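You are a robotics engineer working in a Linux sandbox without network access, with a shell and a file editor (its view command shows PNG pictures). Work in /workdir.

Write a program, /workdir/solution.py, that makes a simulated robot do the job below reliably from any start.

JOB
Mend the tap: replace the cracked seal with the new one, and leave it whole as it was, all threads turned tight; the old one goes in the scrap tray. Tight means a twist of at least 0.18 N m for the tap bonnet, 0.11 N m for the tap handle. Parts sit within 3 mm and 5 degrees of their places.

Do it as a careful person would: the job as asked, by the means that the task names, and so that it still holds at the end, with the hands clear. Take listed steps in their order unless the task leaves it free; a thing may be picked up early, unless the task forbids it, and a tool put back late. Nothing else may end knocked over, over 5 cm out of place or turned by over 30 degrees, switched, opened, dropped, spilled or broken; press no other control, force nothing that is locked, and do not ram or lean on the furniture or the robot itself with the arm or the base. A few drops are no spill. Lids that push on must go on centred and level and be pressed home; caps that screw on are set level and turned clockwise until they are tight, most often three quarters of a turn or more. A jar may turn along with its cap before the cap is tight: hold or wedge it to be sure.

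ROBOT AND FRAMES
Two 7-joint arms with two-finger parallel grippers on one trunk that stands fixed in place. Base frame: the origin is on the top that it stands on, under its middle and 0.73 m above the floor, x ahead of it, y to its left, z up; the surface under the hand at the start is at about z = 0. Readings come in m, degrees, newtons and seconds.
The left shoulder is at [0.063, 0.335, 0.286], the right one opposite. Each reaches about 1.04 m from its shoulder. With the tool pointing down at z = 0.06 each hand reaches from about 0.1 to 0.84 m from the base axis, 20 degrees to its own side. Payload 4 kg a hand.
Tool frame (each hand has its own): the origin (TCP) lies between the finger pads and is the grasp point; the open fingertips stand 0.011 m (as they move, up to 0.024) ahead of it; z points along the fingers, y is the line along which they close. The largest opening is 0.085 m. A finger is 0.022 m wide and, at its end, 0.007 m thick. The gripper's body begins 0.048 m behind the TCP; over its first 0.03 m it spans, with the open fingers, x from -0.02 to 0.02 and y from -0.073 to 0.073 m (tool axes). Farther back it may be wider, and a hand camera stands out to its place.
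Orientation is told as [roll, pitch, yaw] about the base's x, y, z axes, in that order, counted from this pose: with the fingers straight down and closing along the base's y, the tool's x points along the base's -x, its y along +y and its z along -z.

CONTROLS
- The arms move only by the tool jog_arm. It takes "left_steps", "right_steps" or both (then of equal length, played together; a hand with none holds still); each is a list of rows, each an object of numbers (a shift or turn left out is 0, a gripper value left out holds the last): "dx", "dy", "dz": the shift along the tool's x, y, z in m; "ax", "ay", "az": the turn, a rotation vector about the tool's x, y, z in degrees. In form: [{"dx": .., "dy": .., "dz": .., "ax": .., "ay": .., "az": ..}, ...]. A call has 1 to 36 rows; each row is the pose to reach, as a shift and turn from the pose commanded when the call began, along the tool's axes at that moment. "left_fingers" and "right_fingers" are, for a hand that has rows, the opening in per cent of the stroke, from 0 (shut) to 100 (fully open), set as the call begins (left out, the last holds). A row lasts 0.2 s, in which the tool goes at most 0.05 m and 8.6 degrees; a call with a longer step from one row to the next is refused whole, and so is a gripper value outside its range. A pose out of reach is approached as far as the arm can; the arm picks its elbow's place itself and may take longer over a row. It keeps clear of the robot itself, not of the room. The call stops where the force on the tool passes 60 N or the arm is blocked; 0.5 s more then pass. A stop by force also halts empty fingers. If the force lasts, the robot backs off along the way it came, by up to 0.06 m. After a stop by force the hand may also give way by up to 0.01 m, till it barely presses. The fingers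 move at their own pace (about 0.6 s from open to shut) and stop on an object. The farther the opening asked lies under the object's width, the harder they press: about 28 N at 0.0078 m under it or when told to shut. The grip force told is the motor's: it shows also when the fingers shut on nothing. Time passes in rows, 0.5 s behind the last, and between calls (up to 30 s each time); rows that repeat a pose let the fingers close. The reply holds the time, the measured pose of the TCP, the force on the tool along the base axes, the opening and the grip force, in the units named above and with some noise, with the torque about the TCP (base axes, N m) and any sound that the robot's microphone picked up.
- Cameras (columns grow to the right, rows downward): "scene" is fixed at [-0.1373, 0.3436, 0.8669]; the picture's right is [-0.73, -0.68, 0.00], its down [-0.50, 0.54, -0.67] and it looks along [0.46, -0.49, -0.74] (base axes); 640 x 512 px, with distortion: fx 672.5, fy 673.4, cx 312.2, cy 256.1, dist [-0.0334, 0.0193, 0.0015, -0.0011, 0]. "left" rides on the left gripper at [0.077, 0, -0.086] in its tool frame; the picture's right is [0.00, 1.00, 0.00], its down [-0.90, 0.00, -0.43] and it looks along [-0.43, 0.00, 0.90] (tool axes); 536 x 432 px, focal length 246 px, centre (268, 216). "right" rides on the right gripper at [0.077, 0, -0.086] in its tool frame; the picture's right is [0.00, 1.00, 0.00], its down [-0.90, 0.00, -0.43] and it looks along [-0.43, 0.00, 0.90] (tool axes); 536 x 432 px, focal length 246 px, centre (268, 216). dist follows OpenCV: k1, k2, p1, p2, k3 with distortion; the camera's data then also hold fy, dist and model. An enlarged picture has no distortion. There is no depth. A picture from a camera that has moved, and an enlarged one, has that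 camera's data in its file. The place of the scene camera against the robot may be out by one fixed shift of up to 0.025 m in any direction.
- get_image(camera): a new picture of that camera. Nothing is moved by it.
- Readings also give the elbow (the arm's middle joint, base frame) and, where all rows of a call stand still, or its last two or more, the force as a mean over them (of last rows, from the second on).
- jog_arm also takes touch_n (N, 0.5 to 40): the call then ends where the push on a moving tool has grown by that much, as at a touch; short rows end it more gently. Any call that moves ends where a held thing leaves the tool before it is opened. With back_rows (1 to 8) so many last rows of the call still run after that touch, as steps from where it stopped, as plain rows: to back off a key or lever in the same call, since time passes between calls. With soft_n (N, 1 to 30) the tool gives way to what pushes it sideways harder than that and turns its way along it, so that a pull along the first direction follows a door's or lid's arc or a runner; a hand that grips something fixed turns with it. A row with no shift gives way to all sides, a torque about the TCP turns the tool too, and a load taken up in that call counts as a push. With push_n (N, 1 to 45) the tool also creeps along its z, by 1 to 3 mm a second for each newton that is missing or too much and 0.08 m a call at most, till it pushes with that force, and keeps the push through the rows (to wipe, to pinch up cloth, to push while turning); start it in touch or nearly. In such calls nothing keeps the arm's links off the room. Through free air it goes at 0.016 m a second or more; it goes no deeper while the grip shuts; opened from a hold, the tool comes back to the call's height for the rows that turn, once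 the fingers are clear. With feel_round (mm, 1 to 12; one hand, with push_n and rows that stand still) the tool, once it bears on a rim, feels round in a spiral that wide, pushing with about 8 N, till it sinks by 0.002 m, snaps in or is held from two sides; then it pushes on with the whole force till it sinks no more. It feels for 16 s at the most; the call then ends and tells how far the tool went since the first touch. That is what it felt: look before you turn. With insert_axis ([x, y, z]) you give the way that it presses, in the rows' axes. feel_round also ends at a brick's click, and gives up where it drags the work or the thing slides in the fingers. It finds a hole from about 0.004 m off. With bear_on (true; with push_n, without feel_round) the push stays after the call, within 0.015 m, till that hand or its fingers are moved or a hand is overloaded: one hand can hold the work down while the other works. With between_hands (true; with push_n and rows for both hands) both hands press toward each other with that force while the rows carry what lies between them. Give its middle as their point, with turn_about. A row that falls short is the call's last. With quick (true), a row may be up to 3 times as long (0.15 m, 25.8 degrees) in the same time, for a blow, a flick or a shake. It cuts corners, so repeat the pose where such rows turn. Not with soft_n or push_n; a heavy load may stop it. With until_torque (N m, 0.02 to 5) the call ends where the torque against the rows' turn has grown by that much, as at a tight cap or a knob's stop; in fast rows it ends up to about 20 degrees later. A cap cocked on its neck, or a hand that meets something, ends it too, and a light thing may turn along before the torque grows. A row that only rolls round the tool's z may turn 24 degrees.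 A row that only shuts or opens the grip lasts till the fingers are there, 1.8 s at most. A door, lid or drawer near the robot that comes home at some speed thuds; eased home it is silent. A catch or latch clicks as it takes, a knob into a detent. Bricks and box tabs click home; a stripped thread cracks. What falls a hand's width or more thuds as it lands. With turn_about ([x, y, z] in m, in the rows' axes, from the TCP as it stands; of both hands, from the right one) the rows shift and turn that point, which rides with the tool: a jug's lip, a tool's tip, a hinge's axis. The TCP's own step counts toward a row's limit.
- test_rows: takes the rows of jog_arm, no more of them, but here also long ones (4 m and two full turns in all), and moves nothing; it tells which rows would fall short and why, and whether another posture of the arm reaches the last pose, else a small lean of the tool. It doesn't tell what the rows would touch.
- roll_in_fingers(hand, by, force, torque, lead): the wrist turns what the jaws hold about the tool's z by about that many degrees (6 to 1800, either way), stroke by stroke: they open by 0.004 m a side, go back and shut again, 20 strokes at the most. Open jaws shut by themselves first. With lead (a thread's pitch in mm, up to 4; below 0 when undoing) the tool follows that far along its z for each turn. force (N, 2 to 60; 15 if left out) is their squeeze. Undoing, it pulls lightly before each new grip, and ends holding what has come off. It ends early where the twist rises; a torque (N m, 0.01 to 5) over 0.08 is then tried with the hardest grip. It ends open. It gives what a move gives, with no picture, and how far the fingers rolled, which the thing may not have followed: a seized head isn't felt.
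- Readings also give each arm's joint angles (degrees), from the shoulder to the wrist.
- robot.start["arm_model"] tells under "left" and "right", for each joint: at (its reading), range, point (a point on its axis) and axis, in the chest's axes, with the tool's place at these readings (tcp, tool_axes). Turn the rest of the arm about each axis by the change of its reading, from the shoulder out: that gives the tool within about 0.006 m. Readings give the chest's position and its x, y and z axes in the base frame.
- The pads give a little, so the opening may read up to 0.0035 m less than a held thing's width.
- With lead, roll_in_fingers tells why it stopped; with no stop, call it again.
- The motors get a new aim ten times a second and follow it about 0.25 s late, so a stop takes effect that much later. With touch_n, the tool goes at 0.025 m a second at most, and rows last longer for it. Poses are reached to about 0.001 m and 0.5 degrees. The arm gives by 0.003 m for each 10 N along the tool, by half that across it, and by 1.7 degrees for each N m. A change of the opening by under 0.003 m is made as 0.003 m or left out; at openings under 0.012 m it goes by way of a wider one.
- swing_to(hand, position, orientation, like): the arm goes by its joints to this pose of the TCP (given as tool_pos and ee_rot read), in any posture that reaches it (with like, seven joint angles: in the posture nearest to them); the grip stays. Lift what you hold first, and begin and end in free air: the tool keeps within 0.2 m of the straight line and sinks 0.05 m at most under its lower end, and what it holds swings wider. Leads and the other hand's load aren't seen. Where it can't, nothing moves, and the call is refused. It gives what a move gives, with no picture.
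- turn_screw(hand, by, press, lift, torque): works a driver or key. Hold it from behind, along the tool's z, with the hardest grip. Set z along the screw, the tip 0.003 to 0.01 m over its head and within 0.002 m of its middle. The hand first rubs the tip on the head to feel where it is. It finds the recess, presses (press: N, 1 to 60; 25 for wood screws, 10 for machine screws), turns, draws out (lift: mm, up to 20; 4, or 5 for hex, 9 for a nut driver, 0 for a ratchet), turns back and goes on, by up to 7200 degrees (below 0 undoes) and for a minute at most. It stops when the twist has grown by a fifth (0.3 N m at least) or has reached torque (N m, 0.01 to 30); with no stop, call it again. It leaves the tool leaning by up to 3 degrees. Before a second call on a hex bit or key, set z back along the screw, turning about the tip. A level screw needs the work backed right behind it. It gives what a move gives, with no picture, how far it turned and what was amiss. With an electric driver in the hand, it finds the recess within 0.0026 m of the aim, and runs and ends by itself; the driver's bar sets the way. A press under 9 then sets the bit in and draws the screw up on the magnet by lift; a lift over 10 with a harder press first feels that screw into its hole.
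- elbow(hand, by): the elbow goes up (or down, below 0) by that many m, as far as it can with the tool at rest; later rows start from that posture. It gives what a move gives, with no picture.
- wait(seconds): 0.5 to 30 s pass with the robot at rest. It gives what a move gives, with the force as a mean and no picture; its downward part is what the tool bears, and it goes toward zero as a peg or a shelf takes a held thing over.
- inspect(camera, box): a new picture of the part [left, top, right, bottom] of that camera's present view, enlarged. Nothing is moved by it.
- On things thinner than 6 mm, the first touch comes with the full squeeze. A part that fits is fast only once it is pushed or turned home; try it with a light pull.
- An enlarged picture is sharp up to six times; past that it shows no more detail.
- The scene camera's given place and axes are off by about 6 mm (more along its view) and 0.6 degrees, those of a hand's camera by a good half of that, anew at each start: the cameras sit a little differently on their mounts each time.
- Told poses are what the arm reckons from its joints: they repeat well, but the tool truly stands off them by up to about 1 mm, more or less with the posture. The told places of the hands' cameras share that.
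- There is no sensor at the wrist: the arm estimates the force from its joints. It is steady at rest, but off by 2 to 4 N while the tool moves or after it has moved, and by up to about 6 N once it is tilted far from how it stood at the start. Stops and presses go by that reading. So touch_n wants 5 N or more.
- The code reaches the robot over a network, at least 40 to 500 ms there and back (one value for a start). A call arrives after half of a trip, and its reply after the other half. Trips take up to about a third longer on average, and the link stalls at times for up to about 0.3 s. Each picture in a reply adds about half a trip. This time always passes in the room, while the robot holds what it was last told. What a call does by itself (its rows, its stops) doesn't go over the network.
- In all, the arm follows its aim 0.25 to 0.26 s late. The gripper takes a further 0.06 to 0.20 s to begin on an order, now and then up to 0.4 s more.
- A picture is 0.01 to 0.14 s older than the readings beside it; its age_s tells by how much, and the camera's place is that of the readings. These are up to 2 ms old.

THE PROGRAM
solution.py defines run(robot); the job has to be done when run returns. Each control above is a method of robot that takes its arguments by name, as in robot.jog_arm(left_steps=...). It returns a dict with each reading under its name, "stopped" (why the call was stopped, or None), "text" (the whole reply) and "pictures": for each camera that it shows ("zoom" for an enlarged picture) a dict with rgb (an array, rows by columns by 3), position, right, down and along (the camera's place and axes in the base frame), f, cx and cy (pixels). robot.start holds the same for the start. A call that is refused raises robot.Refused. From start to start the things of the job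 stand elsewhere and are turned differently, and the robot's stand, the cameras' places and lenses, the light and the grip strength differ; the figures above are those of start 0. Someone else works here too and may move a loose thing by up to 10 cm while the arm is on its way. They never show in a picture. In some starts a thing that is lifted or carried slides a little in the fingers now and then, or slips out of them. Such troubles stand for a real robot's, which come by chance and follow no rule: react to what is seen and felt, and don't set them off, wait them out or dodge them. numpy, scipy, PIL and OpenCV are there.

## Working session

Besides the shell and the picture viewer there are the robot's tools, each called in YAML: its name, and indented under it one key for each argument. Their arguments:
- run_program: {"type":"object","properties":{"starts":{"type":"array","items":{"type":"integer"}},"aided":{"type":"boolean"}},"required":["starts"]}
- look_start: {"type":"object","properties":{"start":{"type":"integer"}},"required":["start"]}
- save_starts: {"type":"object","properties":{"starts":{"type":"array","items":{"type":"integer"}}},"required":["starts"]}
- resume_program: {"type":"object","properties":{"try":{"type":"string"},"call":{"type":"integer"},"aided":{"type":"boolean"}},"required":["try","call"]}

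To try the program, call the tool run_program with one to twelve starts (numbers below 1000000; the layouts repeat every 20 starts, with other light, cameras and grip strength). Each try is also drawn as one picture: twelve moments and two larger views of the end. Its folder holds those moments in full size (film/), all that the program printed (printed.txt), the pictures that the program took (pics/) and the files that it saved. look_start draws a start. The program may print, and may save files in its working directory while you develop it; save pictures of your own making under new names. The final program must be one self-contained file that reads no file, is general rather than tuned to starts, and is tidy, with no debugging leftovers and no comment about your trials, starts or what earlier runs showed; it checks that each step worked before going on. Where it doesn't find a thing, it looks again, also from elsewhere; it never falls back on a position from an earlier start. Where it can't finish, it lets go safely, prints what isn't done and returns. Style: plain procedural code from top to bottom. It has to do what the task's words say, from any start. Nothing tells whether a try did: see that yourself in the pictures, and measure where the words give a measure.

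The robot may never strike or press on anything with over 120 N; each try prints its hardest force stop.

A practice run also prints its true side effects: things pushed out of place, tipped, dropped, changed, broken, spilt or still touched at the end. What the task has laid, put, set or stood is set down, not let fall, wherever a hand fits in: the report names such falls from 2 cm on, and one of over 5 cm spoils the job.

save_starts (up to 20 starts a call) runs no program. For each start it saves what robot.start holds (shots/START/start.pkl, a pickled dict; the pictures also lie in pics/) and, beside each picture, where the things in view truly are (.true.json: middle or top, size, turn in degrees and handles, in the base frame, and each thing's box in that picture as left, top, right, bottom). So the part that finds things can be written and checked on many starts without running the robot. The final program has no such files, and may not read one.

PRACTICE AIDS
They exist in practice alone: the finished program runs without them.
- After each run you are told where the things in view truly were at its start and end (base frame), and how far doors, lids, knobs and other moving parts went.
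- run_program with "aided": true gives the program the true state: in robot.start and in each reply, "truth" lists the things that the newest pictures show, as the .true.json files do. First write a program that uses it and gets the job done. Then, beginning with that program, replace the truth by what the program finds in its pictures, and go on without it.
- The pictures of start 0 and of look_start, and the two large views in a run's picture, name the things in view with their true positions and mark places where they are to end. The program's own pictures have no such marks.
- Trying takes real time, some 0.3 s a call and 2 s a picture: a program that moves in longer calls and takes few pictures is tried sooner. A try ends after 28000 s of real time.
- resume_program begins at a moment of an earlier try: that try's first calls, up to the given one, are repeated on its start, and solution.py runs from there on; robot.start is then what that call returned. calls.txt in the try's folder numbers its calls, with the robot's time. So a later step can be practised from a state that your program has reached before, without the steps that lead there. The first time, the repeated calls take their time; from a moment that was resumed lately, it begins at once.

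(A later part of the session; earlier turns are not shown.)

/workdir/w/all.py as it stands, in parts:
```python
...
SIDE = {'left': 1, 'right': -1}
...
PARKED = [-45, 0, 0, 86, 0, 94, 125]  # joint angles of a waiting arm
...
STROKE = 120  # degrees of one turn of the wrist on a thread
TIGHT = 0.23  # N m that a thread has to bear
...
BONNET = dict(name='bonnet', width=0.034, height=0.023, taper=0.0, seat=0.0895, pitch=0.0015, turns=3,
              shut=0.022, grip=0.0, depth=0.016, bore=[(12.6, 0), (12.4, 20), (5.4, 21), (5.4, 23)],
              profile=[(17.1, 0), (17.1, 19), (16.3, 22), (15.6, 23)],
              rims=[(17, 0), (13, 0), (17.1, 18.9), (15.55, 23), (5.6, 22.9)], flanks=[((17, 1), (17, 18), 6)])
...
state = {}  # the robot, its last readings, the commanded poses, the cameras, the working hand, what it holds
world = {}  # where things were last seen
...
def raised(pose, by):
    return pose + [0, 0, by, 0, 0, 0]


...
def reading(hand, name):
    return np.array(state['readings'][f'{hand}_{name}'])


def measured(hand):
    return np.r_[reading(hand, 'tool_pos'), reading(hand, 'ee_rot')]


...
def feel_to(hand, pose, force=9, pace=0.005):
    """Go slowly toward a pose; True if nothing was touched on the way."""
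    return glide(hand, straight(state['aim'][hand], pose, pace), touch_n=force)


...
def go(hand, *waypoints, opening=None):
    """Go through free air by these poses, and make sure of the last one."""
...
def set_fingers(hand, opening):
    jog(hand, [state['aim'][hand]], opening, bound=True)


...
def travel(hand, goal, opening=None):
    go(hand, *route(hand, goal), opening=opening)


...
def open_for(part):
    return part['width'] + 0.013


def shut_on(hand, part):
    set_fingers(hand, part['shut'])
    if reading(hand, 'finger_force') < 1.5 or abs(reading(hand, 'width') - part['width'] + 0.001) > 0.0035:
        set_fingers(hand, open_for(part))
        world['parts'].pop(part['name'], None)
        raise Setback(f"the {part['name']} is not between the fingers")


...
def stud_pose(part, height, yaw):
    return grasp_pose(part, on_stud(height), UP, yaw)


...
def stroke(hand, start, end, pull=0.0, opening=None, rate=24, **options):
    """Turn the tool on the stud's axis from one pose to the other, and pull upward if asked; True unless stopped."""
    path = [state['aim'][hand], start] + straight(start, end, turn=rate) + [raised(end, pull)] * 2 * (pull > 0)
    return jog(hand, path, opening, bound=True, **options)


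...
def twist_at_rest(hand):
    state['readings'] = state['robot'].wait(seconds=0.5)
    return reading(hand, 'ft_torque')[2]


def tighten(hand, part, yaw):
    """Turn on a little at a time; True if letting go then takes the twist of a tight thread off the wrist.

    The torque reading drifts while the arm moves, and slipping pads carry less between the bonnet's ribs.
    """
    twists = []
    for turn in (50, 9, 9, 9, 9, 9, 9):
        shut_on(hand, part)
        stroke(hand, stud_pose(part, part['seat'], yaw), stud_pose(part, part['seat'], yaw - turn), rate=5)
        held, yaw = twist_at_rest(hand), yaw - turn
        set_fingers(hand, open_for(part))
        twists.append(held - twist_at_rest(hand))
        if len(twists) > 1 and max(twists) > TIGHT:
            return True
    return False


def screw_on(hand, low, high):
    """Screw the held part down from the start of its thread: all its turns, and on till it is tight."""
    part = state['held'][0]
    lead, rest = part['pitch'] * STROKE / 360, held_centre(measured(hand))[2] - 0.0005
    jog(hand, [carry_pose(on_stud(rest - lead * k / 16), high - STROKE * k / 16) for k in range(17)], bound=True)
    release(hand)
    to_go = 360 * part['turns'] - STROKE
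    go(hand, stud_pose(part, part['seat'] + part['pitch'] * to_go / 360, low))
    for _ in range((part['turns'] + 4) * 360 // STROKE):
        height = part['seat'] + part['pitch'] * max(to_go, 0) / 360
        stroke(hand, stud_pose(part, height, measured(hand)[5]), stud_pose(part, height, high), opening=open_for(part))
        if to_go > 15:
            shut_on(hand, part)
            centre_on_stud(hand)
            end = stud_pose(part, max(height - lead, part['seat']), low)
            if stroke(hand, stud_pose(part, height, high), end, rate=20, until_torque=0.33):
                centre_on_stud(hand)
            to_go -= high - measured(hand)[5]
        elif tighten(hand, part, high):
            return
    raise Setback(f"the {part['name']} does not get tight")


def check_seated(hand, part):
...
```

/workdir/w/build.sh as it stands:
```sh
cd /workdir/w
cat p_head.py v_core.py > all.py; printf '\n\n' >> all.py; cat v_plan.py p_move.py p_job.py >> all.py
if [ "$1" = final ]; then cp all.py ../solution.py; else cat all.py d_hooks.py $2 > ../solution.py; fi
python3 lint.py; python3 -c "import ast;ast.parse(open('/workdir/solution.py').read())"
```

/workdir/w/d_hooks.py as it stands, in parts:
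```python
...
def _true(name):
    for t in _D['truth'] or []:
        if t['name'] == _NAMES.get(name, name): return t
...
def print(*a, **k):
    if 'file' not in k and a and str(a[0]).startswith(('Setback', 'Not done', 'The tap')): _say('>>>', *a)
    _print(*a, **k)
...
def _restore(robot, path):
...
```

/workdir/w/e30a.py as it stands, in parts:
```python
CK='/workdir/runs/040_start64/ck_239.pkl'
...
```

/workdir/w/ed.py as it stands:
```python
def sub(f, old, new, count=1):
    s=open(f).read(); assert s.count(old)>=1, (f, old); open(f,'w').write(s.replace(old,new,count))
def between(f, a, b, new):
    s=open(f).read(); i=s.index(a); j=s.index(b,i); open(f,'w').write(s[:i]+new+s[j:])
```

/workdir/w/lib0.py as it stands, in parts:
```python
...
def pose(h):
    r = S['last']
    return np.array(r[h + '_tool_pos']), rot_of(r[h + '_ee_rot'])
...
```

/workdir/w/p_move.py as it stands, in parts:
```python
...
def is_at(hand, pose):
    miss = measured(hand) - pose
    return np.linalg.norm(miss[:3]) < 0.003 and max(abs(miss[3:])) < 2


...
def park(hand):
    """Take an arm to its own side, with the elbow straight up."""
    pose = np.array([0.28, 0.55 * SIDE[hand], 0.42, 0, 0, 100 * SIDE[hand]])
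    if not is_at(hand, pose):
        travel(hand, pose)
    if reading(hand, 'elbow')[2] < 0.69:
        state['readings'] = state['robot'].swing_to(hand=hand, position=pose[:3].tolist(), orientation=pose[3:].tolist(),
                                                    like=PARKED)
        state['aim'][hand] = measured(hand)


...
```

```bash
cd /workdir; grep -B12 -A8 -m1 " twist " runs/040_start64/log.txt | cut -c1-200;  grep -A60 -m1 "plan right" runs/045_start64/log.txt | head -0; sed -n 1,60p runs/045_start64/log.txt | cut -c1-170; cat w/e31.py
```

```text
 447.0 #217   jog r stroke 8 [269.4, 78.9, 107.5] [0.1, -0.2, 20.2] F [0.6, 0.3, -1.5] Tz -0.08 w 47.2 0.0 el 0.63  
 450.1 #218   jog r set_finge 1 [269.2, 80.0, 107.2] [0.2, -0.2, 20.0] F [-0.2, 1.8, -2.3] Tz 0.04 w 33.7 23.3 el 0.63  
 451.7 #219   jog r stroke 8 [268.7, 79.4, 105.8] [-0.1, 0.0, -99.7] F [-3.8, 1.7, -1.1] Tz -0.12 w 33.7 23.6 el 0.52  
 454.6 #220   jog r stroke 7 [269.5, 79.8, 106.7] [0.0, -0.2, 20.2] F [1.2, 0.0, -1.7] Tz -0.09 w 47.2 0.0 el 0.62  
 457.7 #221   jog r set_finge 1 [269.7, 80.2, 107.0] [0.0, -0.3, 20.1] F [0.5, 2.6, -1.3] Tz -0.08 w 33.7 23.4 el 0.63  
 459.0 #222   jog r stroke 8 [268.6, 78.8, 106.1] [-0.1, 0.2, -100.4] F [-1.5, -1.3, 0.5] Tz -0.09 w 33.7 23.3 el 0.52  
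 461.9 #223   jog r stroke 8 [268.9, 79.4, 106.3] [-0.1, -0.4, 20.4] F [-0.6, 0.8, -1.1] Tz -0.09 w 47.2 0.1 el 0.62  
 465.0 #224   jog r set_finge 1 [268.9, 79.9, 106.5] [0.0, -0.4, 20.1] F [0.0, 3.5, -1.4] Tz -0.03 w 33.7 23.0 el 0.62  
 466.6 #225   jog r stroke 8 [268.4, 79.5, 105.4] [-0.1, 0.1, -99.8] F [-1.8, 2.1, 0.2] Tz -0.1 w 33.7 23.7 el 0.52  
 469.5 #226   jog r stroke 7 [269.3, 79.7, 106.3] [0.1, -0.3, 20.2] F [0.0, -0.3, -1.9] Tz -0.1 w 47.2 0.0 el 0.62  
 472.6 #227   jog r set_finge 1 [269.0, 80.0, 106.0] [0.1, -0.3, 20.0] F [-0.3, 2.1, -1.2] Tz 0.07 w 33.7 24.5 el 0.62  
 474.0 #228   jog r stroke 12 [269.2, 79.7, 106.0] [0.1, -0.2, -29.2] F [-1.1, 1.8, -0.9] Tz 0.31 w 34.4 23.7 el 0.61  
 478.5 #229 twist 0.17
 478.5 #230   jog r set_finge 1 [269.2, 79.7, 105.9] [0.1, -0.2, -30.1] F [-0.1, 0.8, -1.2] Tz -0.07 w 46.8 0.1 el 0.61  
 481.1 #231 twist -0.07
 481.1 #232   jog r set_finge 1 [269.2, 79.7, 105.9] [0.1, -0.2, -30.1] F [0.5, 1.0, -0.7] Tz -0.05 w 34.4 23.8 el 0.61  
 482.3 #233   jog r stroke 4 [269.2, 79.6, 105.9] [0.0, -0.1, -38.5] F [0.7, 0.2, -0.9] Tz 0.17 w 34.7 23.8 el 0.61  
 485.1 #234 twist 0.04
 485.1 #235   jog r set_finge 1 [269.2, 79.5, 105.8] [-0.1, -0.2, -39.2] F [0.8, 0.4, -0.8] Tz -0.06 w 47.2 0.0 el 0.61  
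 487.6 #236 twist -0.06
 487.6 #236 check_seated ['right', 'bonnet']
 491.6 #241   jog r travel 2 [268.3, 79.8, 160.3] [0.2, -0.1, -39.6] F [0.7, 1.7, -1.7] Tz -0.03 w 47.2 0.1 el 0.63  
 492.8 #242   jog r feel_to 11 [268.0, 80.3, 105.3] [0.0, -0.1, -40.1] F [0.5, 0.7, -1.9] Tz -0.07 w 47.2 0.1 el 0.61  
 495.8 #243   jog r stroke 4 [268.8, 79.9, 105.8] [0.1, -0.1, -35.9] F [1.8, 0.8, -0.9] Tz -0.06 w 47.2 0.1 el 0.61  
 498.6 #244 twist -0.07
 498.6 #245   jog r set_finge 1 [268.7, 80.0, 105.8] [0.1, -0.1, -35.9] F [1.8, 1.5, 0.1] Tz 0.05 w 34.7 23.7 el 0.61  
 499.8 #246   jog r _break 2 [268.7, 80.0, 105.8] [0.0, -0.1, -35.8] F [1.8, 1.3, -1.0] Tz 0.03 w 34.7 23.6 el 0.61  
 502.2 #247 twist -0.01
 502.2 #249   jog r _break 2 [268.7, 80.0, 105.8] [0.0, -0.1, -35.4] F [1.2, 0.9, 0.2] Tz -0.1 w 34.7 23.9 el 0.61  
 505.1 #250 twist -0.04
 505.1 #252   jog r _break 2 [268.9, 79.9, 105.7] [0.0, -0.1, -34.4] F [1.5, 0.8, 0.5] Tz -0.25 w 34.7 23.8 el 0.61  
 507.9 #253 twist -0.17
 507.9 #255   jog r _break 2 [268.8, 80.0, 105.7] [-0.1, -0.1, -33.2] F [1.7, 0.6, -0.6] Tz -0.17 w 34.4 23.6 el 0.61  
 510.8 #256 twist -0.12
 510.8 #258   jog r _break 2 [268.9, 79.9, 105.7] [-0.1, -0.1, -32.2] F [0.9, -0.1, -1.0] Tz -0.17 w 34.4 23.9 el 0.61  
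 513.7 #259 twist -0.04
 513.7 #261   jog r _break 2 [268.8, 80.0, 105.6] [-0.1, -0.1, -31.3] F [0.8, 0.3, -0.9] Tz -0.2 w 34.4 23.7 el 0.61  
 516.6 #262 twist -0.03
 516.6 #264   jog r _break 2 [268.9, 79.9, 105.6] [-0.1, -0.1, -30.1] F [1.4, 0.3, -1.4] Tz -0.27 w 34.4 23.7 el 0.61  
 519.4 #265 twist -0.13
 519.4 #267   jog r _break 2 [268.9, 79.9, 105.5] [-0.1, -0.1, -29.1] F [0.7, 0.7, -1.5] Tz -0.23 w 34.0 23.6 el 0.61  
 522.3 #268 twist -0.08
 522.3 #270   jog r _break 2 [269.0, 79.9, 105.5] [-0.1, -0.1, -28.2] F [0.6, 0.7, -0.7] Tz -0.23 w 34.0 23.8 el 0.61  
 525.1 #271 twist -0.06
 525.1 #273   jog r _break 2 [269.0, 79.9, 105.5] [-0.2, -0.1, -27.5] F [0.4, 0.3, -0.9] Tz -0.33 w 34.0 23.4 el 0.61  
 528.0 #274 twist -0.14
 528.0 #276   jog r _break 2 [269.1, 79.9, 105.4] [-0.2, -0.1, -26.5] F [1.2, 0.8, -0.6] Tz -0.32 w 34.0 23.8 el 0.61  
 530.8 #277 twist -0.3
 530.8 #279   jog r _break 2 [269.0, 80.0, 105.3] [-0.2, -0.2, -25.5] F [3.1, -0.7, -0.7] Tz -0.3 w 33.7 23.7 el 0.61  
 533.6 #280 twist -0.38
 533.6 #282   jog r _break 2 [268.9, 79.8, 105.1] [-0.2, 0.1, -24.6] F [0.7, 0.4, 1.2] Tz -0.52 w 34.0 24.2 el 0.61  
 536.5 #283 twist -0.07
 536.5 #285   jog r _break 2 [268.9, 79.7, 105.1] [-0.2, 0.2, -23.3] F [0.1, 2.5, 0.1] Tz -0.22 w 34.0 23.7 el 0.61  
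 540.1 #286 twist -0.28
 540.1 #288   jog r _break 2 [268.9, 79.7, 105.3] [-0.2, 0.2, -22.4] F [0.6, 2.2, 0.7] Tz -0.23 w 34.0 24.1 el 0.61  
 543.0 #289 twist -0.19
 543.0 #291   jog r _break 2 [269.0, 79.7, 105.4] [-0.1, 0.2, -21.5] F [-0.4, 2.5, 0.4] Tz -0.33 w 34.0 23.2 el 0.61  
 545.8 #292 twist -0.13
 545.8 #294   jog r set_finge 1 [269.0, 79.6, 105.3] [-0.1, 0.2, -20.8] F [0.8, 0.7, -0.5] Tz -0.17 w 47.2 0.0 el 0.61  
 549.6 #295 twist -0.17
 549.6 #296   jog r _break 3 [269.1, 79.7, 161.0] [-0.1, 0.2, -20.8] F [0.6, 0.1, -0.6] Tz -0.18 w 47.2 0.2 el 0.63  
def _resume(robot, path):
    _restore(robot, path); state['readings'] = state['robot'].wait(seconds=0.5); state['aim'] = {k: measured(k) for k in SIDE}
def _short(t):
    import re
    if 'fall short' not in t: return 'ok'
    m = re.search(r'row (\d)[^(]*\(row \d: (.*?); short by ([\d.]+)', t)
    return '%s%s' % (m[1], {'the arm would meet the other arm': 'O', "the arm would meet the robot's body": 'B', 'the arm is stretched': 'S'}.get(m[2], 'J')) if m else '?'
def run(robot):
    _resume(robot, '/workdir/runs/037_start82/ck_145.pkl'); part = OLD_SEAL; hand = 'left'; state['hand'] = hand
    del world['parts'][part['name']]; state['held'] = (part, np.array([0, 0, 0.0205]), -UP); tops = obstacles()
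    for off in ((0, 0), (0.02, 0), (0, 0.025), (0.02, 0.025)):
        centre = np.r_[world['tray'][:2] + off, 0.0095]; print(off)
        for tip in (-20, -10, 0, 10, 20):
            o = []
            for yaw in range(0, 151, 15):
                pose = over_floor(carry_pose(centre, yaw, tip), TRAY_FLOOR); c = awkwardness(hand, pose, 0.034, tops)
                o.append('%3.0f:%-2s' % (c, _short(robot.test_rows(**rows_to(hand, route(hand, raised(pose, 0.08)) + [pose]))['text'])) if c < np.inf else '   -  ')
            print('%3d' % tip, ' '.join(o))
```

```bash
cd /workdir/w; cat > e41.py <<'EOF'
def _resume(robot, path):
    _restore(robot, path); state['readings'] = state['robot'].wait(seconds=0.5); state['aim'] = {k: measured(k) for k in SIDE}
def _yaw(hand):
    state['robot'].get_image(camera=hand); tr = _true('bonnet'); return tr and tr['yaw']
def run(robot):
    _resume(robot, CK); part = BONNET; hand = world['thread hand']; y = 20
    travel(hand, raised(stud_pose(part, part['seat'], y), 0.055), open_for(part)); feel_to(hand, stud_pose(part, part['seat'], y))
    print('start', _yaw(hand), _true('bonnet'))
    for turn, rate in ((9, 5), (9, 5), (9, 5), (50, 5), (40, 10)):
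        shut_on(hand, part); a = _yaw(hand)
        stroke(hand, stud_pose(part, part['seat'], y), stud_pose(part, part['seat'], y - turn), rate=rate); y -= turn
        mv = reading(hand, 'ft_torque')[2]; held = twist_at_rest(hand); b = _yaw(hand); set_fingers(hand, open_for(part)); z = twist_at_rest(hand)
        print(turn, rate, 'shut', a, 'turned', b, 'open', _yaw(hand), 'moving %.2f rest %.2f' % (mv - z, held - z))
    for turn, rate in ((120, 20), (120, 10), (120, 5)):
        y = 20; stroke(hand, stud_pose(part, part['seat'], measured(hand)[5]), stud_pose(part, part['seat'], y), opening=open_for(part))
        shut_on(hand, part); a = _yaw(hand)
        stroke(hand, stud_pose(part, part['seat'], y), stud_pose(part, part['seat'], y - turn), rate=rate); y -= turn
        mv = reading(hand, 'ft_torque')[2]; held = twist_at_rest(hand); b = _yaw(hand); set_fingers(hand, open_for(part)); z = twist_at_rest(hand)
        print(turn, rate, 'shut', a, 'turned', b, 'open', _yaw(hand), 'moving %.2f rest %.2f' % (mv - z, held - z))
    go(hand, raised(state['aim'][hand], 0.055))
EOF
(echo "CK='/workdir/runs/040_start64/ck_239.pkl'"; cat e41.py) > e41a.py; sh build.sh x e41a.py
```

```text
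undefined set() unused {None} long [] lines 1518
```

resume_program:
  try: "040_start64"
  call: 239
  aided: true

```text
start 64: the program ran to its end; ended at 580 s after 72 calls; force stops 0; side effects: none; picture: runs/046_start64/film.png
truly, at the start (base frame, m): new seal middle [0.178, 0.309, 0.006], turned 58.0 degrees; tap bonnet middle [0.27, 0.08, 0.089], turned -90.0 degrees; tap handle middle [0.27, 0.08, 0.154], turned -90.0 degrees; drip scrap top [0.234, -0.219, 0.004], turned -86.0 degrees; leaflet middle [0.503, -0.262, 0.133], turned -99.0 degrees; handle rest middle [0.248, -0.087, 0.017], turned -94.0 degrees
truly, at the end (base frame, m): new seal middle [0.27, 0.079, 0.091], turned -151.0 degrees; tap bonnet middle [0.27, 0.08, 0.089], turned -106.0 degrees; tap handle middle [0.167, 0.166, 0.04], turned -103.0 degrees; cracked seal middle [0.234, -0.222, 0.01], turned -105.0 degrees; drip scrap top [0.234, -0.219, 0.004], turned -86.0 degrees; handle rest middle [0.248, -0.087, 0.017], turned -94.0 degrees; scrap tray middle [0.234, -0.219, 0.013], turned -86.0 degrees; leaflet middle [0.503, -0.262, 0.133], turned -99.0 degrees
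start -102.0 {'name': 'tap bonnet', 'centre': [0.27, 0.08, 0.089], 'size': [0.035, 0.035, 0.023], 'yaw': -102.0, 'tilt': 0, 'foot_top_z': [0.078, 0.101]}
9 5 shut -102.0 turned -102.0 open -102.0 moving 0.13 rest 0.09
9 5 shut -102.0 turned -102.0 open -102.0 moving 0.15 rest -0.05
9 5 shut -102.0 turned -104.0 open -104.0 moving 0.36 rest 0.31
50 5 shut -104.0 turned -105.0 open -105.0 moving 0.01 rest -0.11
40 10 shut -105.0 turned -105.0 open -105.0 moving 0.34 rest 0.13
120 20 shut -105.0 turned -105.0 open -105.0 moving 0.30 rest 0.15
120 10 shut -105.0 turned -106.0 open -106.0 moving 0.19 rest 0.22
120 5 shut -106.0 turned -106.0 open -106.0 moving 0.32 rest 0.31
```

```bash
cd /workdir; grep -l -i "crack'" runs/*/printed.txt; grep -h -o "heard: [a-z ,]*" runs/*/log.txt | sort | uniq -c; python3 - <<'EOF'
import glob,re,os
rows=[]
for d in sorted(glob.glob('runs/0[34]*_*')):
    if not os.path.exists(d+'/log.txt'): continue
    L=open(d+'/log.txt').read().split('\n')
    pk={}
    for i,l in enumerate(L):
        m=re.search(r'jog . stroke .* Tz (-?[\d.]+) w ([\d.]+) ([\d.]+)',l)
        if m and i+3<len(L) and ' twist ' in L[i+1] and ' twist ' in L[i+3]:
            z=float(L[i+3].split()[-1]); k='h' if float(m[2])<32 else 'b'
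            pk.setdefault(k,[]).append((round(max(float(m[1]),float(L[i+1].split()[-1]))-z,2),float(m[3])))
    if len(pk)==2: rows.append((max(pk['h'])[1],max(pk['h'])[0],max(pk['b'])[0],len(pk['b']),d[5:]))
for r in sorted(rows): print(r)
EOF
```

```text
     18 heard: thud
      1 heard: thud, thud
(22.3, 0.51, 0.4, 5, '044_start98')
(23.5, 0.5, 0.37, 5, '037_start59')
(23.5, 0.68, 0.38, 2, '040_start64')
(24.2, 0.53, 0.45, 3, '040_start88')
(24.4, 0.53, 0.39, 9, '035_start44')
(24.8, 0.58, 0.47, 2, '040_start61')
(25.4, 0.41, 0.32, 2, '044_start95')
(25.8, 0.5, 0.54, 6, '037_start56')
(25.9, 0.52, 0.39, 5, '040_start75')
(26.0, 0.53, 0.51, 11, '040_start71')
(26.1, 0.61, 0.36, 3, '041_start96')
(26.3, 0.45, 0.47, 2, '044_start90')
(26.4, 0.63, 0.47, 2, '037_start82')
(26.9, 0.49, 0.32, 2, '044_start89')
(27.3, 0.65, 0.51, 12, '040_start70')
(27.8, 0.63, 0.56, 9, '040_start69')
(29.4, 0.51, 0.45, 9, '044_start85')
(29.6, 0.68, 0.52, 3, '037_start57')
(29.9, 0.58, 0.59, 2, '040_start74')
(30.5, 0.58, 0.41, 5, '037_start62')
(30.6, 0.52, 0.63, 2, '044_start81')
(30.9, 0.42, 0.44, 7, '041_start77')
(31.1, 0.54, 0.47, 2, '035_start46')
(31.4, 0.58, 0.54, 2, '035_start53')
(31.6, 0.66, 0.38, 5, '044_start94')
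(31.9, 0.76, 0.38, 2, '044_start91')
(32.0, 0.45, 0.46, 5, '041_start86')
(32.0, 0.46, 0.48, 2, '035_start43')
(32.1, 0.55, 0.35, 2, '040_start60')
(32.2, 0.66, 0.48, 12, '041_start93')
(32.5, 0.63, 0.43, 2, '040_start102')
(33.6, 0.46, 0.39, 5, '044_start83')
(33.6, 0.68, 0.57, 4, '041_start87')
(34.9, 0.58, 0.49, 9, '040_start65')
(34.9, 0.58, 0.51, 5, '041_start73')
(35.2, 0.7, 0.51, 3, '041_start79')
(35.7, 0.84, 0.77, 2, '037_start58')
(36.5, 0.72, 0.26, 2, '035_start52')
(37.8, 0.62, 0.64, 3, '041_start76')
(38.0, 0.67, 0.65, 3, '035_start48')
(38.2, 0.88, 0.53, 2, '044_start80')
(39.5, 0.68, 0.51, 3, '035_start41')
(39.6, 0.68, 0.65, 9, '041_start78')
(40.3, 0.56, 0.35, 2, '037_start72')
(40.4, 0.84, 0.73, 2, '044_start84')
(40.7, 0.63, 0.45, 2, '041_start66')
(40.8, 0.82, 0.59, 2, '035_start40')
(41.6, 0.8, 0.67, 6, '035_start49')
(41.7, 0.73, 0.69, 5, '035_start45')
(43.0, 0.88, 0.77, 3, '041_start67')
(43.0, 0.95, 0.69, 2, '041_start92')
(43.2, 0.91, 0.87, 2, '040_start63')
(43.8, 0.93, 0.46, 2, '035_start47')
(44.9, 0.69, 0.57, 7, '044_start97')
```

```bash
cd /workdir/w; python3 - <<'EOF'
from ed import sub
sub('p_job.py', """    twists = []
    for turn in (50,""", """    for turn in (50,""")
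sub('p_job.py', """        twists.append(held - twist_at_rest(hand))
        if len(twists) > 1 and max(twists) > TIGHT:
            return True
""", """        if held - twist_at_rest(hand) > TIGHT:
            return True
""")
sub('p_job.py', '''all its turns, and on till it is tight."""''', '''all its turns, and on till it has twice proved tight."""''')
sub('p_job.py', "    to_go = 360 * part['turns'] - STROKE\n", "    to_go, proofs = 360 * part['turns'] - STROKE, 0\n")
sub('p_job.py', """        elif tighten(hand, part, high):
            return
""", """        elif tighten(hand, part, high):
            proofs += 1
            if proofs == 2:
                return
""")
EOF
sh build.sh; sed -n '/^def tighten/,/^def check_seated/p' all.py
```

```text
undefined set() unused {None} long [] lines 1518
def tighten(hand, part, yaw):
    """Turn on a little at a time; True if letting go then takes the twist of a tight thread off the wrist.

    The torque reading drifts while the arm moves, and slipping pads carry less between the bonnet's ribs.
    """
    for turn in (50, 9, 9, 9, 9, 9, 9):
        shut_on(hand, part)
        stroke(hand, stud_pose(part, part['seat'], yaw), stud_pose(part, part['seat'], yaw - turn), rate=5)
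        held, yaw = twist_at_rest(hand), yaw - turn
        set_fingers(hand, open_for(part))
        if held - twist_at_rest(hand) > TIGHT:
            return True
    return False


def screw_on(hand, low, high):
    """Screw the held part down from the start of its thread: all its turns, and on till it has twice proved tight."""
    part = state['held'][0]
    lead, rest = part['pitch'] * STROKE / 360, held_centre(measured(hand))[2] - 0.0005
    jog(hand, [carry_pose(on_stud(rest - lead * k / 16), high - STROKE * k / 16) for k in range(17)], bound=True)
    release(hand)
    to_go, proofs = 360 * part['turns'] - STROKE, 0
    go(hand, stud_pose(part, part['seat'] + part['pitch'] * to_go / 360, low))
    for _ in range((part['turns'] + 4) * 360 // STROKE):
        height = part['seat'] + part['pitch'] * max(to_go, 0) / 360
        stroke(hand, stud_pose(part, height, measured(hand)[5]), stud_pose(part, height, high), opening=open_for(part))
        if to_go > 15:
            shut_on(hand, part)
            centre_on_stud(hand)
            end = stud_pose(part, max(height - lead, part['seat']), low)
            if stroke(hand, stud_pose(part, height, high), end, rate=20, until_torque=0.33):
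                centre_on_stud(hand)
            to_go -= high - measured(hand)[5]
        elif tighten(hand, part, high):
            proofs += 1
            if proofs == 2:
                return
    raise Setback(f"the {part['name']} does not get tight")


def check_seated(hand, part):
```

run_program:
  starts: [99,100,101,103,104,105,106,107,108,109,110,111]
  aided: false

```text
start 99: the program ran to its end; ended at 665 s after 342 calls; force stops 0; side effects: none; picture: runs/047_start99/film.png
truly, at the start (base frame, m): new seal middle [0.168, 0.253, 0.006], turned 86.0 degrees; tap bonnet middle [0.22, 0.08, 0.089], turned -90.0 degrees; tap handle middle [0.22, 0.08, 0.154], turned -90.0 degrees; drip scrap top [0.252, -0.236, 0.004], turned -99.0 degrees; leaflet middle [0.494, -0.272, 0.133], turned -106.0 degrees; handle rest middle [0.192, -0.054, 0.017], turned -52.0 degrees
truly, at the end (base frame, m): tap bonnet middle [0.22, 0.08, 0.089], turned -111.0 degrees; tap handle middle [0.22, 0.08, 0.154], turned -83.0 degrees; cracked seal middle [0.255, -0.235, 0.01], turned -90.0 degrees; drip scrap top [0.252, -0.236, 0.004], turned -99.0 degrees
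The tap is mended.

start 100: the program ran to its end; ended at 694 s after 366 calls; force stops 0; side effects: none; picture: runs/047_start100/film.png
truly, at the start (base frame, m): new seal middle [0.259, 0.039, 0.006], turned -177.0 degrees; tap bonnet middle [0.32, 0.13, 0.089], turned -90.0 degrees; tap handle middle [0.32, 0.13, 0.154], turned -90.0 degrees; drip scrap top [0.244, -0.181, 0.004], turned -76.0 degrees; leaflet middle [0.535, -0.191, 0.133], turned -84.0 degrees; handle rest middle [0.338, -0.011, 0.017], turned -69.0 degrees; scrap tray middle [0.244, -0.181, 0.013], turned -76.0 degrees
truly, at the end (base frame, m): new seal middle [0.319, 0.13, 0.091], turned -174.0 degrees; tap bonnet middle [0.32, 0.13, 0.089], turned -107.0 degrees; tap handle middle [0.32, 0.13, 0.154], turned -85.0 degrees; cracked seal middle [0.246, -0.182, 0.01], turned -105.0 degrees; drip scrap top [0.244, -0.181, 0.004], turned -76.0 degrees
342 stopped in row 4 (right hand): the held thing left the tool; the commanded pose is now the measured  []
Setback: the new seal has slipped out of the fingers.
The tap is mended.

start 101: the program ran to its end; ended at 782 s after 342 calls; force stops 0; side effects: none; picture: runs/047_start101/film.png
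truly, at the start (base frame, m): new seal middle [0.312, 0.233, 0.006], turned -60.0 degrees; tap bonnet middle [0.27, 0.13, 0.089], turned -90.0 degrees; tap handle middle [0.27, 0.13, 0.154], turned -90.0 degrees; drip scrap top [0.258, -0.204, 0.004], turned -56.0 degrees; leaflet middle [0.533, -0.205, 0.133], turned -101.0 degrees; tap spares carton middle [0.56, 0.55, 0.028], turned -98.0 degrees; handle rest middle [0.189, 0.014, 0.017], turned -71.0 degrees; scrap tray middle [0.258, -0.204, 0.013], turned -56.0 degrees
truly, at the end (base frame, m): tap bonnet middle [0.27, 0.13, 0.089], turned -107.0 degrees; tap handle middle [0.27, 0.13, 0.154], turned -87.0 degrees; cracked seal middle [0.261, -0.201, 0.01], turned -90.0 degrees; drip scrap top [0.258, -0.202, 0.004], turned -56.0 degrees
The tap is mended.

start 103: the program ran to its end; ended at 651 s after 334 calls; force stops 0; side effects: none; picture: runs/047_start103/film.png
truly, at the start (base frame, m): new seal middle [0.355, 0.266, 0.006], turned 22.0 degrees; tap bonnet middle [0.32, 0.13, 0.089], turned -90.0 degrees; tap handle middle [0.32, 0.13, 0.154], turned -90.0 degrees; drip scrap top [0.354, -0.185, 0.004], turned -91.0 degrees; leaflet middle [0.536, -0.224, 0.133], turned -95.0 degrees; handle rest middle [0.329, -0.018, 0.017], turned -101.0 degrees
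truly, at the end (base frame, m): new seal middle [0.319, 0.129, 0.091], turned 16.0 degrees; tap bonnet middle [0.32, 0.13, 0.089], turned -106.0 degrees; tap handle middle [0.32, 0.13, 0.154], turned -92.0 degrees; cracked seal middle [0.356, -0.189, 0.01], turned -120.0 degrees; drip scrap top [0.354, -0.185, 0.004], turned -91.0 degrees
The tap is mended.

start 104: the program ran to its end; ended at 752 s after 343 calls; force stops 0; side effects: none; picture: runs/047_start104/film.png
truly, at the start (base frame, m): new seal middle [0.178, 0.309, 0.006], turned 58.0 degrees; tap bonnet middle [0.27, 0.08, 0.089], turned -90.0 degrees; tap handle middle [0.27, 0.08, 0.154], turned -90.0 degrees; drip scrap top [0.234, -0.219, 0.004], turned -86.0 degrees; tap spares carton middle [0.56, 0.5, 0.028], turned -98.0 degrees
truly, at the end (base frame, m): tap bonnet middle [0.27, 0.08, 0.089], turned -110.0 degrees; tap handle middle [0.27, 0.08, 0.154], turned -83.0 degrees; cracked seal middle [0.236, -0.218, 0.01], turned -105.0 degrees; drip scrap top [0.234, -0.219, 0.004], turned -86.0 degrees
The tap is mended.

start 105: the program ran to its end; ended at 781 s after 407 calls; force stops 0; side effects: none; picture: runs/047_start105/film.png
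truly, at the start (base frame, m): new seal middle [0.314, 0.225, 0.006], turned 98.0 degrees; tap bonnet middle [0.27, 0.03, 0.089], turned -90.0 degrees; tap handle middle [0.27, 0.03, 0.154], turned -90.0 degrees; drip scrap top [0.27, -0.26, 0.004], turned -102.0 degrees; leaflet middle [0.504, -0.353, 0.133], turned -94.0 degrees; scrap tray middle [0.27, -0.26, 0.013], turned -102.0 degrees; handle rest middle [0.177, -0.115, 0.017], turned -101.0 degrees
truly, at the end (base frame, m): new seal middle [0.27, 0.029, 0.091], turned 98.0 degrees; tap bonnet middle [0.27, 0.03, 0.089], turned -7.0 degrees; tap handle middle [0.27, 0.03, 0.154], turned -85.0 degrees; cracked seal middle [0.273, -0.258, 0.01], turned -90.0 degrees; drip scrap top [0.27, -0.26, 0.004], turned -102.0 degrees; leaflet middle [0.504, -0.353, 0.133], turned -94.0 degrees
Setback: the bonnet is not where it should be.
The tap is mended.

start 106: the program ran to its end; ended at 910 s after 442 calls; force stops 0; side effects: none; picture: runs/047_start106/film.png
truly, at the start (base frame, m): new seal middle [0.256, 0.282, 0.006], turned 162.0 degrees; tap bonnet middle [0.32, 0.08, 0.089], turned -90.0 degrees; tap handle middle [0.32, 0.08, 0.154], turned -90.0 degrees; drip scrap top [0.28, -0.257, 0.004], turned -82.0 degrees; tap spares carton middle [0.61, 0.5, 0.028], turned -98.0 degrees; leaflet middle [0.588, -0.209, 0.133], turned -91.0 degrees
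truly, at the end (base frame, m): new seal middle [0.32, 0.08, 0.091], turned -88.0 degrees; tap bonnet middle [0.32, 0.08, 0.089], turned -105.0 degrees; tap handle middle [0.32, 0.08, 0.154], turned -93.0 degrees; cracked seal middle [0.281, -0.257, 0.01], turned 165.0 degrees; drip scrap top [0.28, -0.257, 0.004], turned -82.0 degrees
Setback: the handle has slipped out of the fingers.
374 stopped in row 9 (left hand): the held thing left the tool; the commanded pose is now the measured o ['heard: thud']
Setback: the cracked seal has slipped out of the fingers.
480 stopped in row 12 (right hand): the held thing left the tool; the commanded pose is now the measured ['heard: thud']
Setback: the new seal has slipped out of the fingers.
The tap is mended.

start 107: the program ran to its end; ended at 753 s after 382 calls; force stops 0; side effects: none; picture: runs/047_start107/film.png
truly, at the start (base frame, m): new seal middle [0.19, 0.024, 0.006], turned 89.0 degrees; tap bonnet middle [0.22, 0.13, 0.089], turned -90.0 degrees; tap handle middle [0.22, 0.13, 0.154], turned -90.0 degrees; drip scrap top [0.242, -0.185, 0.004], turned -63.0 degrees; leaflet middle [0.5, -0.232, 0.133], turned -93.0 degrees; handle rest middle [0.3, -0.019, 0.017], turned -110.0 degrees
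truly, at the end (base frame, m): new seal middle [0.22, 0.13, 0.091], turned 119.0 degrees; tap bonnet middle [0.22, 0.13, 0.089], turned -124.0 degrees; tap handle middle [0.22, 0.13, 0.154], turned -84.0 degrees; cracked seal middle [0.243, -0.186, 0.01], turned -90.0 degrees; drip scrap top [0.242, -0.185, 0.004], turned -63.0 degrees
Setback: the bonnet is not where it should be.
The tap is mended.

start 108: the program ran to its end; ended at 663 s after 351 calls; force stops 0; side effects: none; picture: runs/047_start108/film.png
truly, at the start (base frame, m): new seal middle [0.065, 0.219, 0.006], turned -16.0 degrees; tap bonnet middle [0.17, 0.03, 0.089], turned -90.0 degrees; tap handle middle [0.17, 0.03, 0.154], turned -90.0 degrees; tap spares carton middle [0.46, 0.45, 0.028], turned -98.0 degrees; leaflet middle [0.419, -0.318, 0.133], turned -99.0 degrees; handle rest middle [0.227, -0.122, 0.017], turned -75.0 degrees
truly, at the end (base frame, m): tap bonnet middle [0.17, 0.03, 0.089], turned -100.0 degrees; tap handle middle [0.17, 0.03, 0.154], turned -80.0 degrees; cracked seal middle [0.082, -0.181, 0.01], turned -90.0 degrees; drip scrap top [0.077, -0.181, 0.004], turned -119.0 degrees; leaflet middle [0.419, -0.318, 0.133], turned -99.0 degrees; tap spares carton middle [0.46, 0.45, 0.028], turned -98.0 degrees
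The tap is mended.

start 109: the program ran to its end; ended at 810 s after 369 calls; force stops 0; side effects: none; picture: runs/047_start109/film.png
truly, at the start (base frame, m): new seal middle [0.047, 0.095, 0.006], turned 36.0 degrees; tap bonnet middle [0.17, 0.08, 0.089], turned -90.0 degrees; tap handle middle [0.17, 0.08, 0.154], turned -90.0 degrees; drip scrap top [0.19, -0.242, 0.004], turned -66.0 degrees; leaflet middle [0.409, -0.267, 0.133], turned -88.0 degrees; handle rest middle [0.234, -0.048, 0.017], turned -92.0 degrees
truly, at the end (base frame, m): tap bonnet middle [0.17, 0.08, 0.089], turned 6.0 degrees; tap handle middle [0.17, 0.08, 0.154], turned -84.0 degrees; cracked seal middle [0.191, -0.242, 0.01], turned -120.0 degrees; drip scrap top [0.19, -0.243, 0.004], turned -66.0 degrees; tap spares carton middle [0.46, 0.5, 0.028], turned -98.0 degrees
The tap is mended.

start 110: the program ran to its end; ended at 678 s after 369 calls; force stops 0; side effects: none; picture: runs/047_start110/film.png
truly, at the start (base frame, m): new seal middle [0.353, 0.289, 0.006], turned -47.0 degrees; tap bonnet middle [0.27, 0.03, 0.089], turned -90.0 degrees; tap handle middle [0.27, 0.03, 0.154], turned -90.0 degrees; drip scrap top [0.282, -0.272, 0.004], turned -61.0 degrees; leaflet middle [0.502, -0.308, 0.133], turned -90.0 degrees
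truly, at the end (base frame, m): tap bonnet middle [0.27, 0.03, 0.089], turned 5.0 degrees; tap handle middle [0.27, 0.03, 0.154], turned -85.0 degrees; cracked seal middle [0.283, -0.272, 0.01], turned -90.0 degrees; drip scrap top [0.282, -0.272, 0.004], turned -61.0 degrees
The tap is mended.

start 111: the program ran to its end; ended at 708 s after 369 calls; force stops 0; side effects: none; picture: runs/047_start111/film.png
truly, at the start (base frame, m): new seal middle [0.153, 0.238, 0.006], turned 155.0 degrees; tap bonnet middle [0.27, 0.13, 0.089], turned -90.0 degrees; tap handle middle [0.27, 0.13, 0.154], turned -90.0 degrees; drip scrap top [0.226, -0.207, 0.004], turned -71.0 degrees; leaflet middle [0.521, -0.218, 0.133], turned -73.0 degrees; handle rest middle [0.251, -0.037, 0.017], turned -74.0 degrees; scrap tray middle [0.226, -0.207, 0.013], turned -71.0 degrees; tap spares carton middle [0.56, 0.55, 0.028], turned -98.0 degrees
truly, at the end (base frame, m): tap bonnet middle [0.27, 0.13, 0.089], turned 41.0 degrees; tap handle middle [0.27, 0.13, 0.154], turned -86.0 degrees; cracked seal middle [0.229, -0.207, 0.01], turned -105.0 degrees; drip scrap top [0.226, -0.207, 0.004], turned -71.0 degrees
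Setback: it found no way there; nothing moved.
The tap is mended.
```

```bash
cd /workdir; grep -B10 -A16 "REFUSED" runs/047_start111/log.txt | cut -c1-230; grep -A14 "held cracked" runs/047_start101/log.txt | cut -c1-200 | head -30; python3 - <<'EOF'
import glob,re
for d in sorted(glob.glob('runs/047_*')):
    out=[];cur=[]
    for l in open(d+'/log.txt'):
        m=re.search(r' twist (-?[\d.]+)',l)
        if m: cur.append(float(m[1]))
        m=re.search(r' stud (bonnet|handle) match ([\d.]+) over seat (\[.*?\])',l)
        if m and cur:
            out.append('%s %s %s %s'%(m[1],[round(cur[i]-cur[i+1],2) for i in range(0,len(cur),2)],m[2],m[3].split(',')[-1][:-1])); cur=[]
    print(d[5:], ' | '.join(out))
EOF
```

```text
   6.4 #7 wide 003_wide_right
   6.4 #8   jog l overlook 5 [389.8, 250.3, 420.2] [-0.1, 0.1, 11.6] F [0.0, -0.2, -1.5] Tz 0.07 w 60.5 0.0 el 0.67  
   8.0 #9 wide 004_wide_left
   8.0 #9 survey [0.272, 0.131, 0.006] [0.229, -0.206, 1.906] [0.153, 0.243, 0.006] wall 0.7180000000000007
   8.0 #10   jog r travel 14 [278.9, -549.9, 420.3] [0.0, -0.2, -100.2] F [1.4, -0.6, -1.0] Tz -0.07 w 60.0 0.0 el 0.71  
  12.9 #11 plan left [272.0, 131.0, 270.0] [0.0, 0.0, 0.0] cost 2.3
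  12.9 #12   jog l travel 7 [271.8, 131.3, 269.7] [0.2, -0.1, 0.2] F [0.2, -1.8, -0.6] Tz 0.14 w 50.4 0.0 el 0.58  
  15.1 #13 wide 005_wide_left
  15.1 #14 cal match 0.99 [-2.8, 2.3, 5.3, -0.6, -1.0, 0.3] 006_cal
  15.1 #15   jog l travel 15 [280.0, 550.8, 419.0] [0.2, 0.2, 100.1] F [-0.1, -0.2, -1.6] Tz 0.03 w 50.4 0.0 el 0.59  
  19.6 #15 REFUSED swing_to it found no way there; nothing moved
  19.6 #16 >>> Setback: it found no way there; nothing moved.
  19.6 #17   jog l overlook 15 [352.2, 249.9, 383.8] [0.2, 24.0, 11.6] F [-0.4, -0.7, -0.2] Tz 0.1 w 60.5 0.0 el 0.65  
  23.4 #18 wide 007_wide_left
  23.4 #19   jog r overlook 16 [351.9, -149.8, 384.5] [0.2, 23.8, -5.8] F [1.5, 2.3, -0.6] Tz 0.19 w 60.0 0.1 el 0.68  
  27.4 #20 wide 008_wide_right
  27.4 #21   jog l overlook 5 [390.1, 250.1, 420.1] [0.1, 0.2, 11.4] F [-0.3, -0.7, -2.4] Tz 0.13 w 60.5 0.0 el 0.66  
  29.1 #22 wide 009_wide_left
  29.1 #23   jog r overlook 5 [389.7, -149.9, 421.0] [0.0, 0.2, -6.1] F [0.3, 0.8, -1.8] Tz 0.01 w 60.0 0.0 el 0.7  
  30.9 #24 wide 010_wide_right
  30.9 #24 survey [0.269, 0.125, 0.007] [0.225, -0.206, 1.904] [0.149, 0.236, 0.006] wall 0.7180000000000007
  30.9 #25   jog r travel 14 [279.2, -550.3, 420.7] [-0.1, -0.1, -100.2] F [0.8, -0.1, -0.9] Tz -0.15 w 60.0 0.0 el 0.71  
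  35.6 #26 plan left [270.0, 125.0, 270.0] [0.0, 0.0, 0.0] cost 0.2
  35.6 #27   jog l travel 7 [269.4, 125.3, 269.6] [0.0, -0.1, -0.1] F [0.3, 0.4, -1.5] Tz 0.08 w 50.4 0.1 el 0.57  
  37.7 #28 wide 011_wide_left
  37.7 #29 cal match 0.99 [-2.7, 2.5, 5.2, 0.6, -1.4, 1.1] 012_cal
  37.7 #30   jog l travel 15 [280.5, 550.6, 419.0] [0.2, 0.0, 99.9] F [-0.3, -0.7, -0.2] Tz 0.08 w 50.4 0.0 el 0.59  
 369.6 #150 held cracked seal match 0.87 [0.1, -0.0, 18.8] [-0.1, -0.4] was [0.0, -0.0, 20.4] [-1.0, -0.1] err None 021_held_cracked_seal
 369.6 #151 plan left [260.0, -204.0, 28.0] [0.0, -0.1, 15.0] cost 0.5
 369.6 #152   jog l travel 14 [259.6, -203.5, 108.0] [0.0, -0.1, 15.2] F [-3.3, 1.7, 1.9] Tz -0.02 w 20.5 12.6 el 0.57  
 378.0 #153 held cracked seal match 0.91 [0.3, -0.1, 17.4] [-0.4, -0.2] was [0.1, -0.0, 18.8] [-0.1, -0.4] err None 022_held_cracked_seal
 378.0 #154   jog l bring_ove 2 [259.4, -203.7, 107.1] [0.0, -0.1, 15.2] F [-3.0, 1.5, 2.2] Tz 0.01 w 20.5 11.4 el 0.57  
 380.0 #155 held cracked seal match 0.92 [0.1, -0.0, 17.4] [-0.3, -0.3] was [0.3, -0.1, 17.4] [-0.4, -0.2] err None 023_held_cracked_seal
 380.0 #156   jog l bring_ove 2 [259.4, -203.8, 107.2] [0.0, -0.1, 15.2] F [-3.0, 1.4, 2.1] Tz 0.02 w 20.5 11.6 el 0.57  
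 382.2 #157 wide 024_wide_left
 382.2 #157 in_tray True [259.6, -203.9, 9.5]
 382.2 #158   jog l feel_to 27 [260.4, -203.7, 27.4] [-0.2, -0.4, 15.2] F [-0.9, 2.8, 3.8] Tz -0.06 w 20.5 11.8 el 0.53  
 389.2 #159   jog l set_finge 1 [260.3, -203.7, 26.4] [-0.1, -0.4, 15.2] F [-0.5, 2.4, 2.9] Tz -0.09 w 34.1 0.1 el 0.53  
 390.5 #160   jog l set_down 3 [260.2, -203.5, 76.6] [-0.2, -0.4, 15.1] F [0.2, 1.4, -0.1] Tz 0.0 w 34.1 0.1 el 0.56  
 392.1 #161 see cracked seal match 0.91 [260.3, -201.3, 9.6] [0.0, -0.0, 1.0] moved [0.6, 2.6, 0.1] err None 025_see_cracked_seal
 392.1 #162 wide 026_wide_left
 392.1 #162 in_tray True [260.3, -201.3, 9.6]
 392.1 #162 STEP ['new seal']
 392.1 #162 slip_on ['new seal']
 392.1 #162 put_on_stud ['new seal']
 392.1 #162 pick_up ['new seal']
 392.1 #163   jog l travel 22 [280.7, 549.5, 421.4] [0.0, 0.0, 99.8] F [-0.1, 1.5, 2.6] Tz 0.04 w 34.1 0.2 el 0.71  
047_start100 bonnet [0.0, 0.39, 0.06, 0.39] 0.78  -1.1 | handle [0.7, 0.64] 0.89  -0.2
047_start101 bonnet [-0.12, 0.53, -0.34, 0.64] 0.71  -1.4 | handle [0.3, 0.26] 0.86  -0.2
047_start103 bonnet [0.28, -0.13, 0.43] 0.74  0.4 | handle [0.65, 0.62] 0.90  1.2
047_start104 bonnet [-0.11, 0.28, -0.14, 0.51] 0.77  -2.0 | handle [0.86, 0.67] 0.87  -1.4
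047_start105 bonnet [-0.02, -0.15, 0.21, 0.04, -0.1, 0.15, 0.06, -0.1, -0.13, 0.29, 0.28] 0.77  0.5 | handle [0.59, 0.42] 0.86  0.9
047_start106 bonnet [0.18, 0.18, 0.17, 0.14, 0.3, 0.21, -0.01, 0.23] 0.76  -1.0 | handle [0.47, 0.36] 0.85  -0.1
047_start107 bonnet [0.14, 0.43, 0.38] 0.74  -0.7 | handle [0.67, 0.69] 0.81  0.0
047_start108 bonnet [0.08, 0.36, 0.07, 0.32] 0.71  -1.8 | handle [0.38, 0.39] 0.87  -0.4
047_start109 bonnet [0.1, 0.02, -0.12, 0.2, 0.31, 0.2, 0.0, 0.11, 0.39] 0.71  -1.2 | handle [0.74, 0.41] 0.87  -0.7
047_start110 bonnet [0.12, -0.12, -0.02, -0.35, 0.14, -0.16, -0.31, 0.33, 0.33] 0.78  -1.5 | handle [0.35, 0.31] 0.86  -1.1
047_start111 bonnet [-0.14, 0.43, -0.22, 0.31] 0.73  -0.5 | handle [0.52, 0.38] 0.87  -0.2
047_start99 bonnet [0.26, 0.33] 0.70  -1.3 | handle [0.64, 0.62] 0.87  -0.6
```

```bash
cd /workdir/w; python3 - <<'EOF'
from ed import sub
sub('p_move.py', """    pose = np.array([0.28, 0.55 * SIDE[hand], 0.42, 0, 0, 100 * SIDE[hand]])
    if not is_at(hand, pose):
        travel(hand, pose)
    if reading(hand, 'elbow')[2] < 0.69:
        state['readings'] = state['robot'].swing_to(hand=hand, position=pose[:3].tolist(), orientation=pose[3:].tolist(),
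                                                    like=PARKED)
        state['aim'][hand] = measured(hand)
""", """    robot, pose = state['robot'], np.array([0.28, 0.55 * SIDE[hand], 0.42, 0, 0, 100 * SIDE[hand]])
    if not is_at(hand, pose):
        travel(hand, pose)
    if reading(hand, 'elbow')[2] < 0.69:
        try:
            state['readings'] = robot.swing_to(hand=hand, position=pose[:3].tolist(), orientation=pose[3:].tolist(),
                                               like=PARKED)
        except robot.Refused:
            state['readings'] = robot.elbow(hand=hand, by=0.2)
        state['aim'][hand] = measured(hand)
""")
EOF
sh build.sh; grep -l REFUSED ../runs/*/log.txt; grep -h REFUSED ../runs/*/log.txt | cut -c1-160
```

```text
undefined set() unused {None} long [] lines 1521
../runs/025_start12/log.txt
../runs/047_start111/log.txt
 438.3 #234 REFUSED jog_arm row 1 steps farther than a row can; nothing moved
  19.6 #15 REFUSED swing_to it found no way there; nothing moved
```

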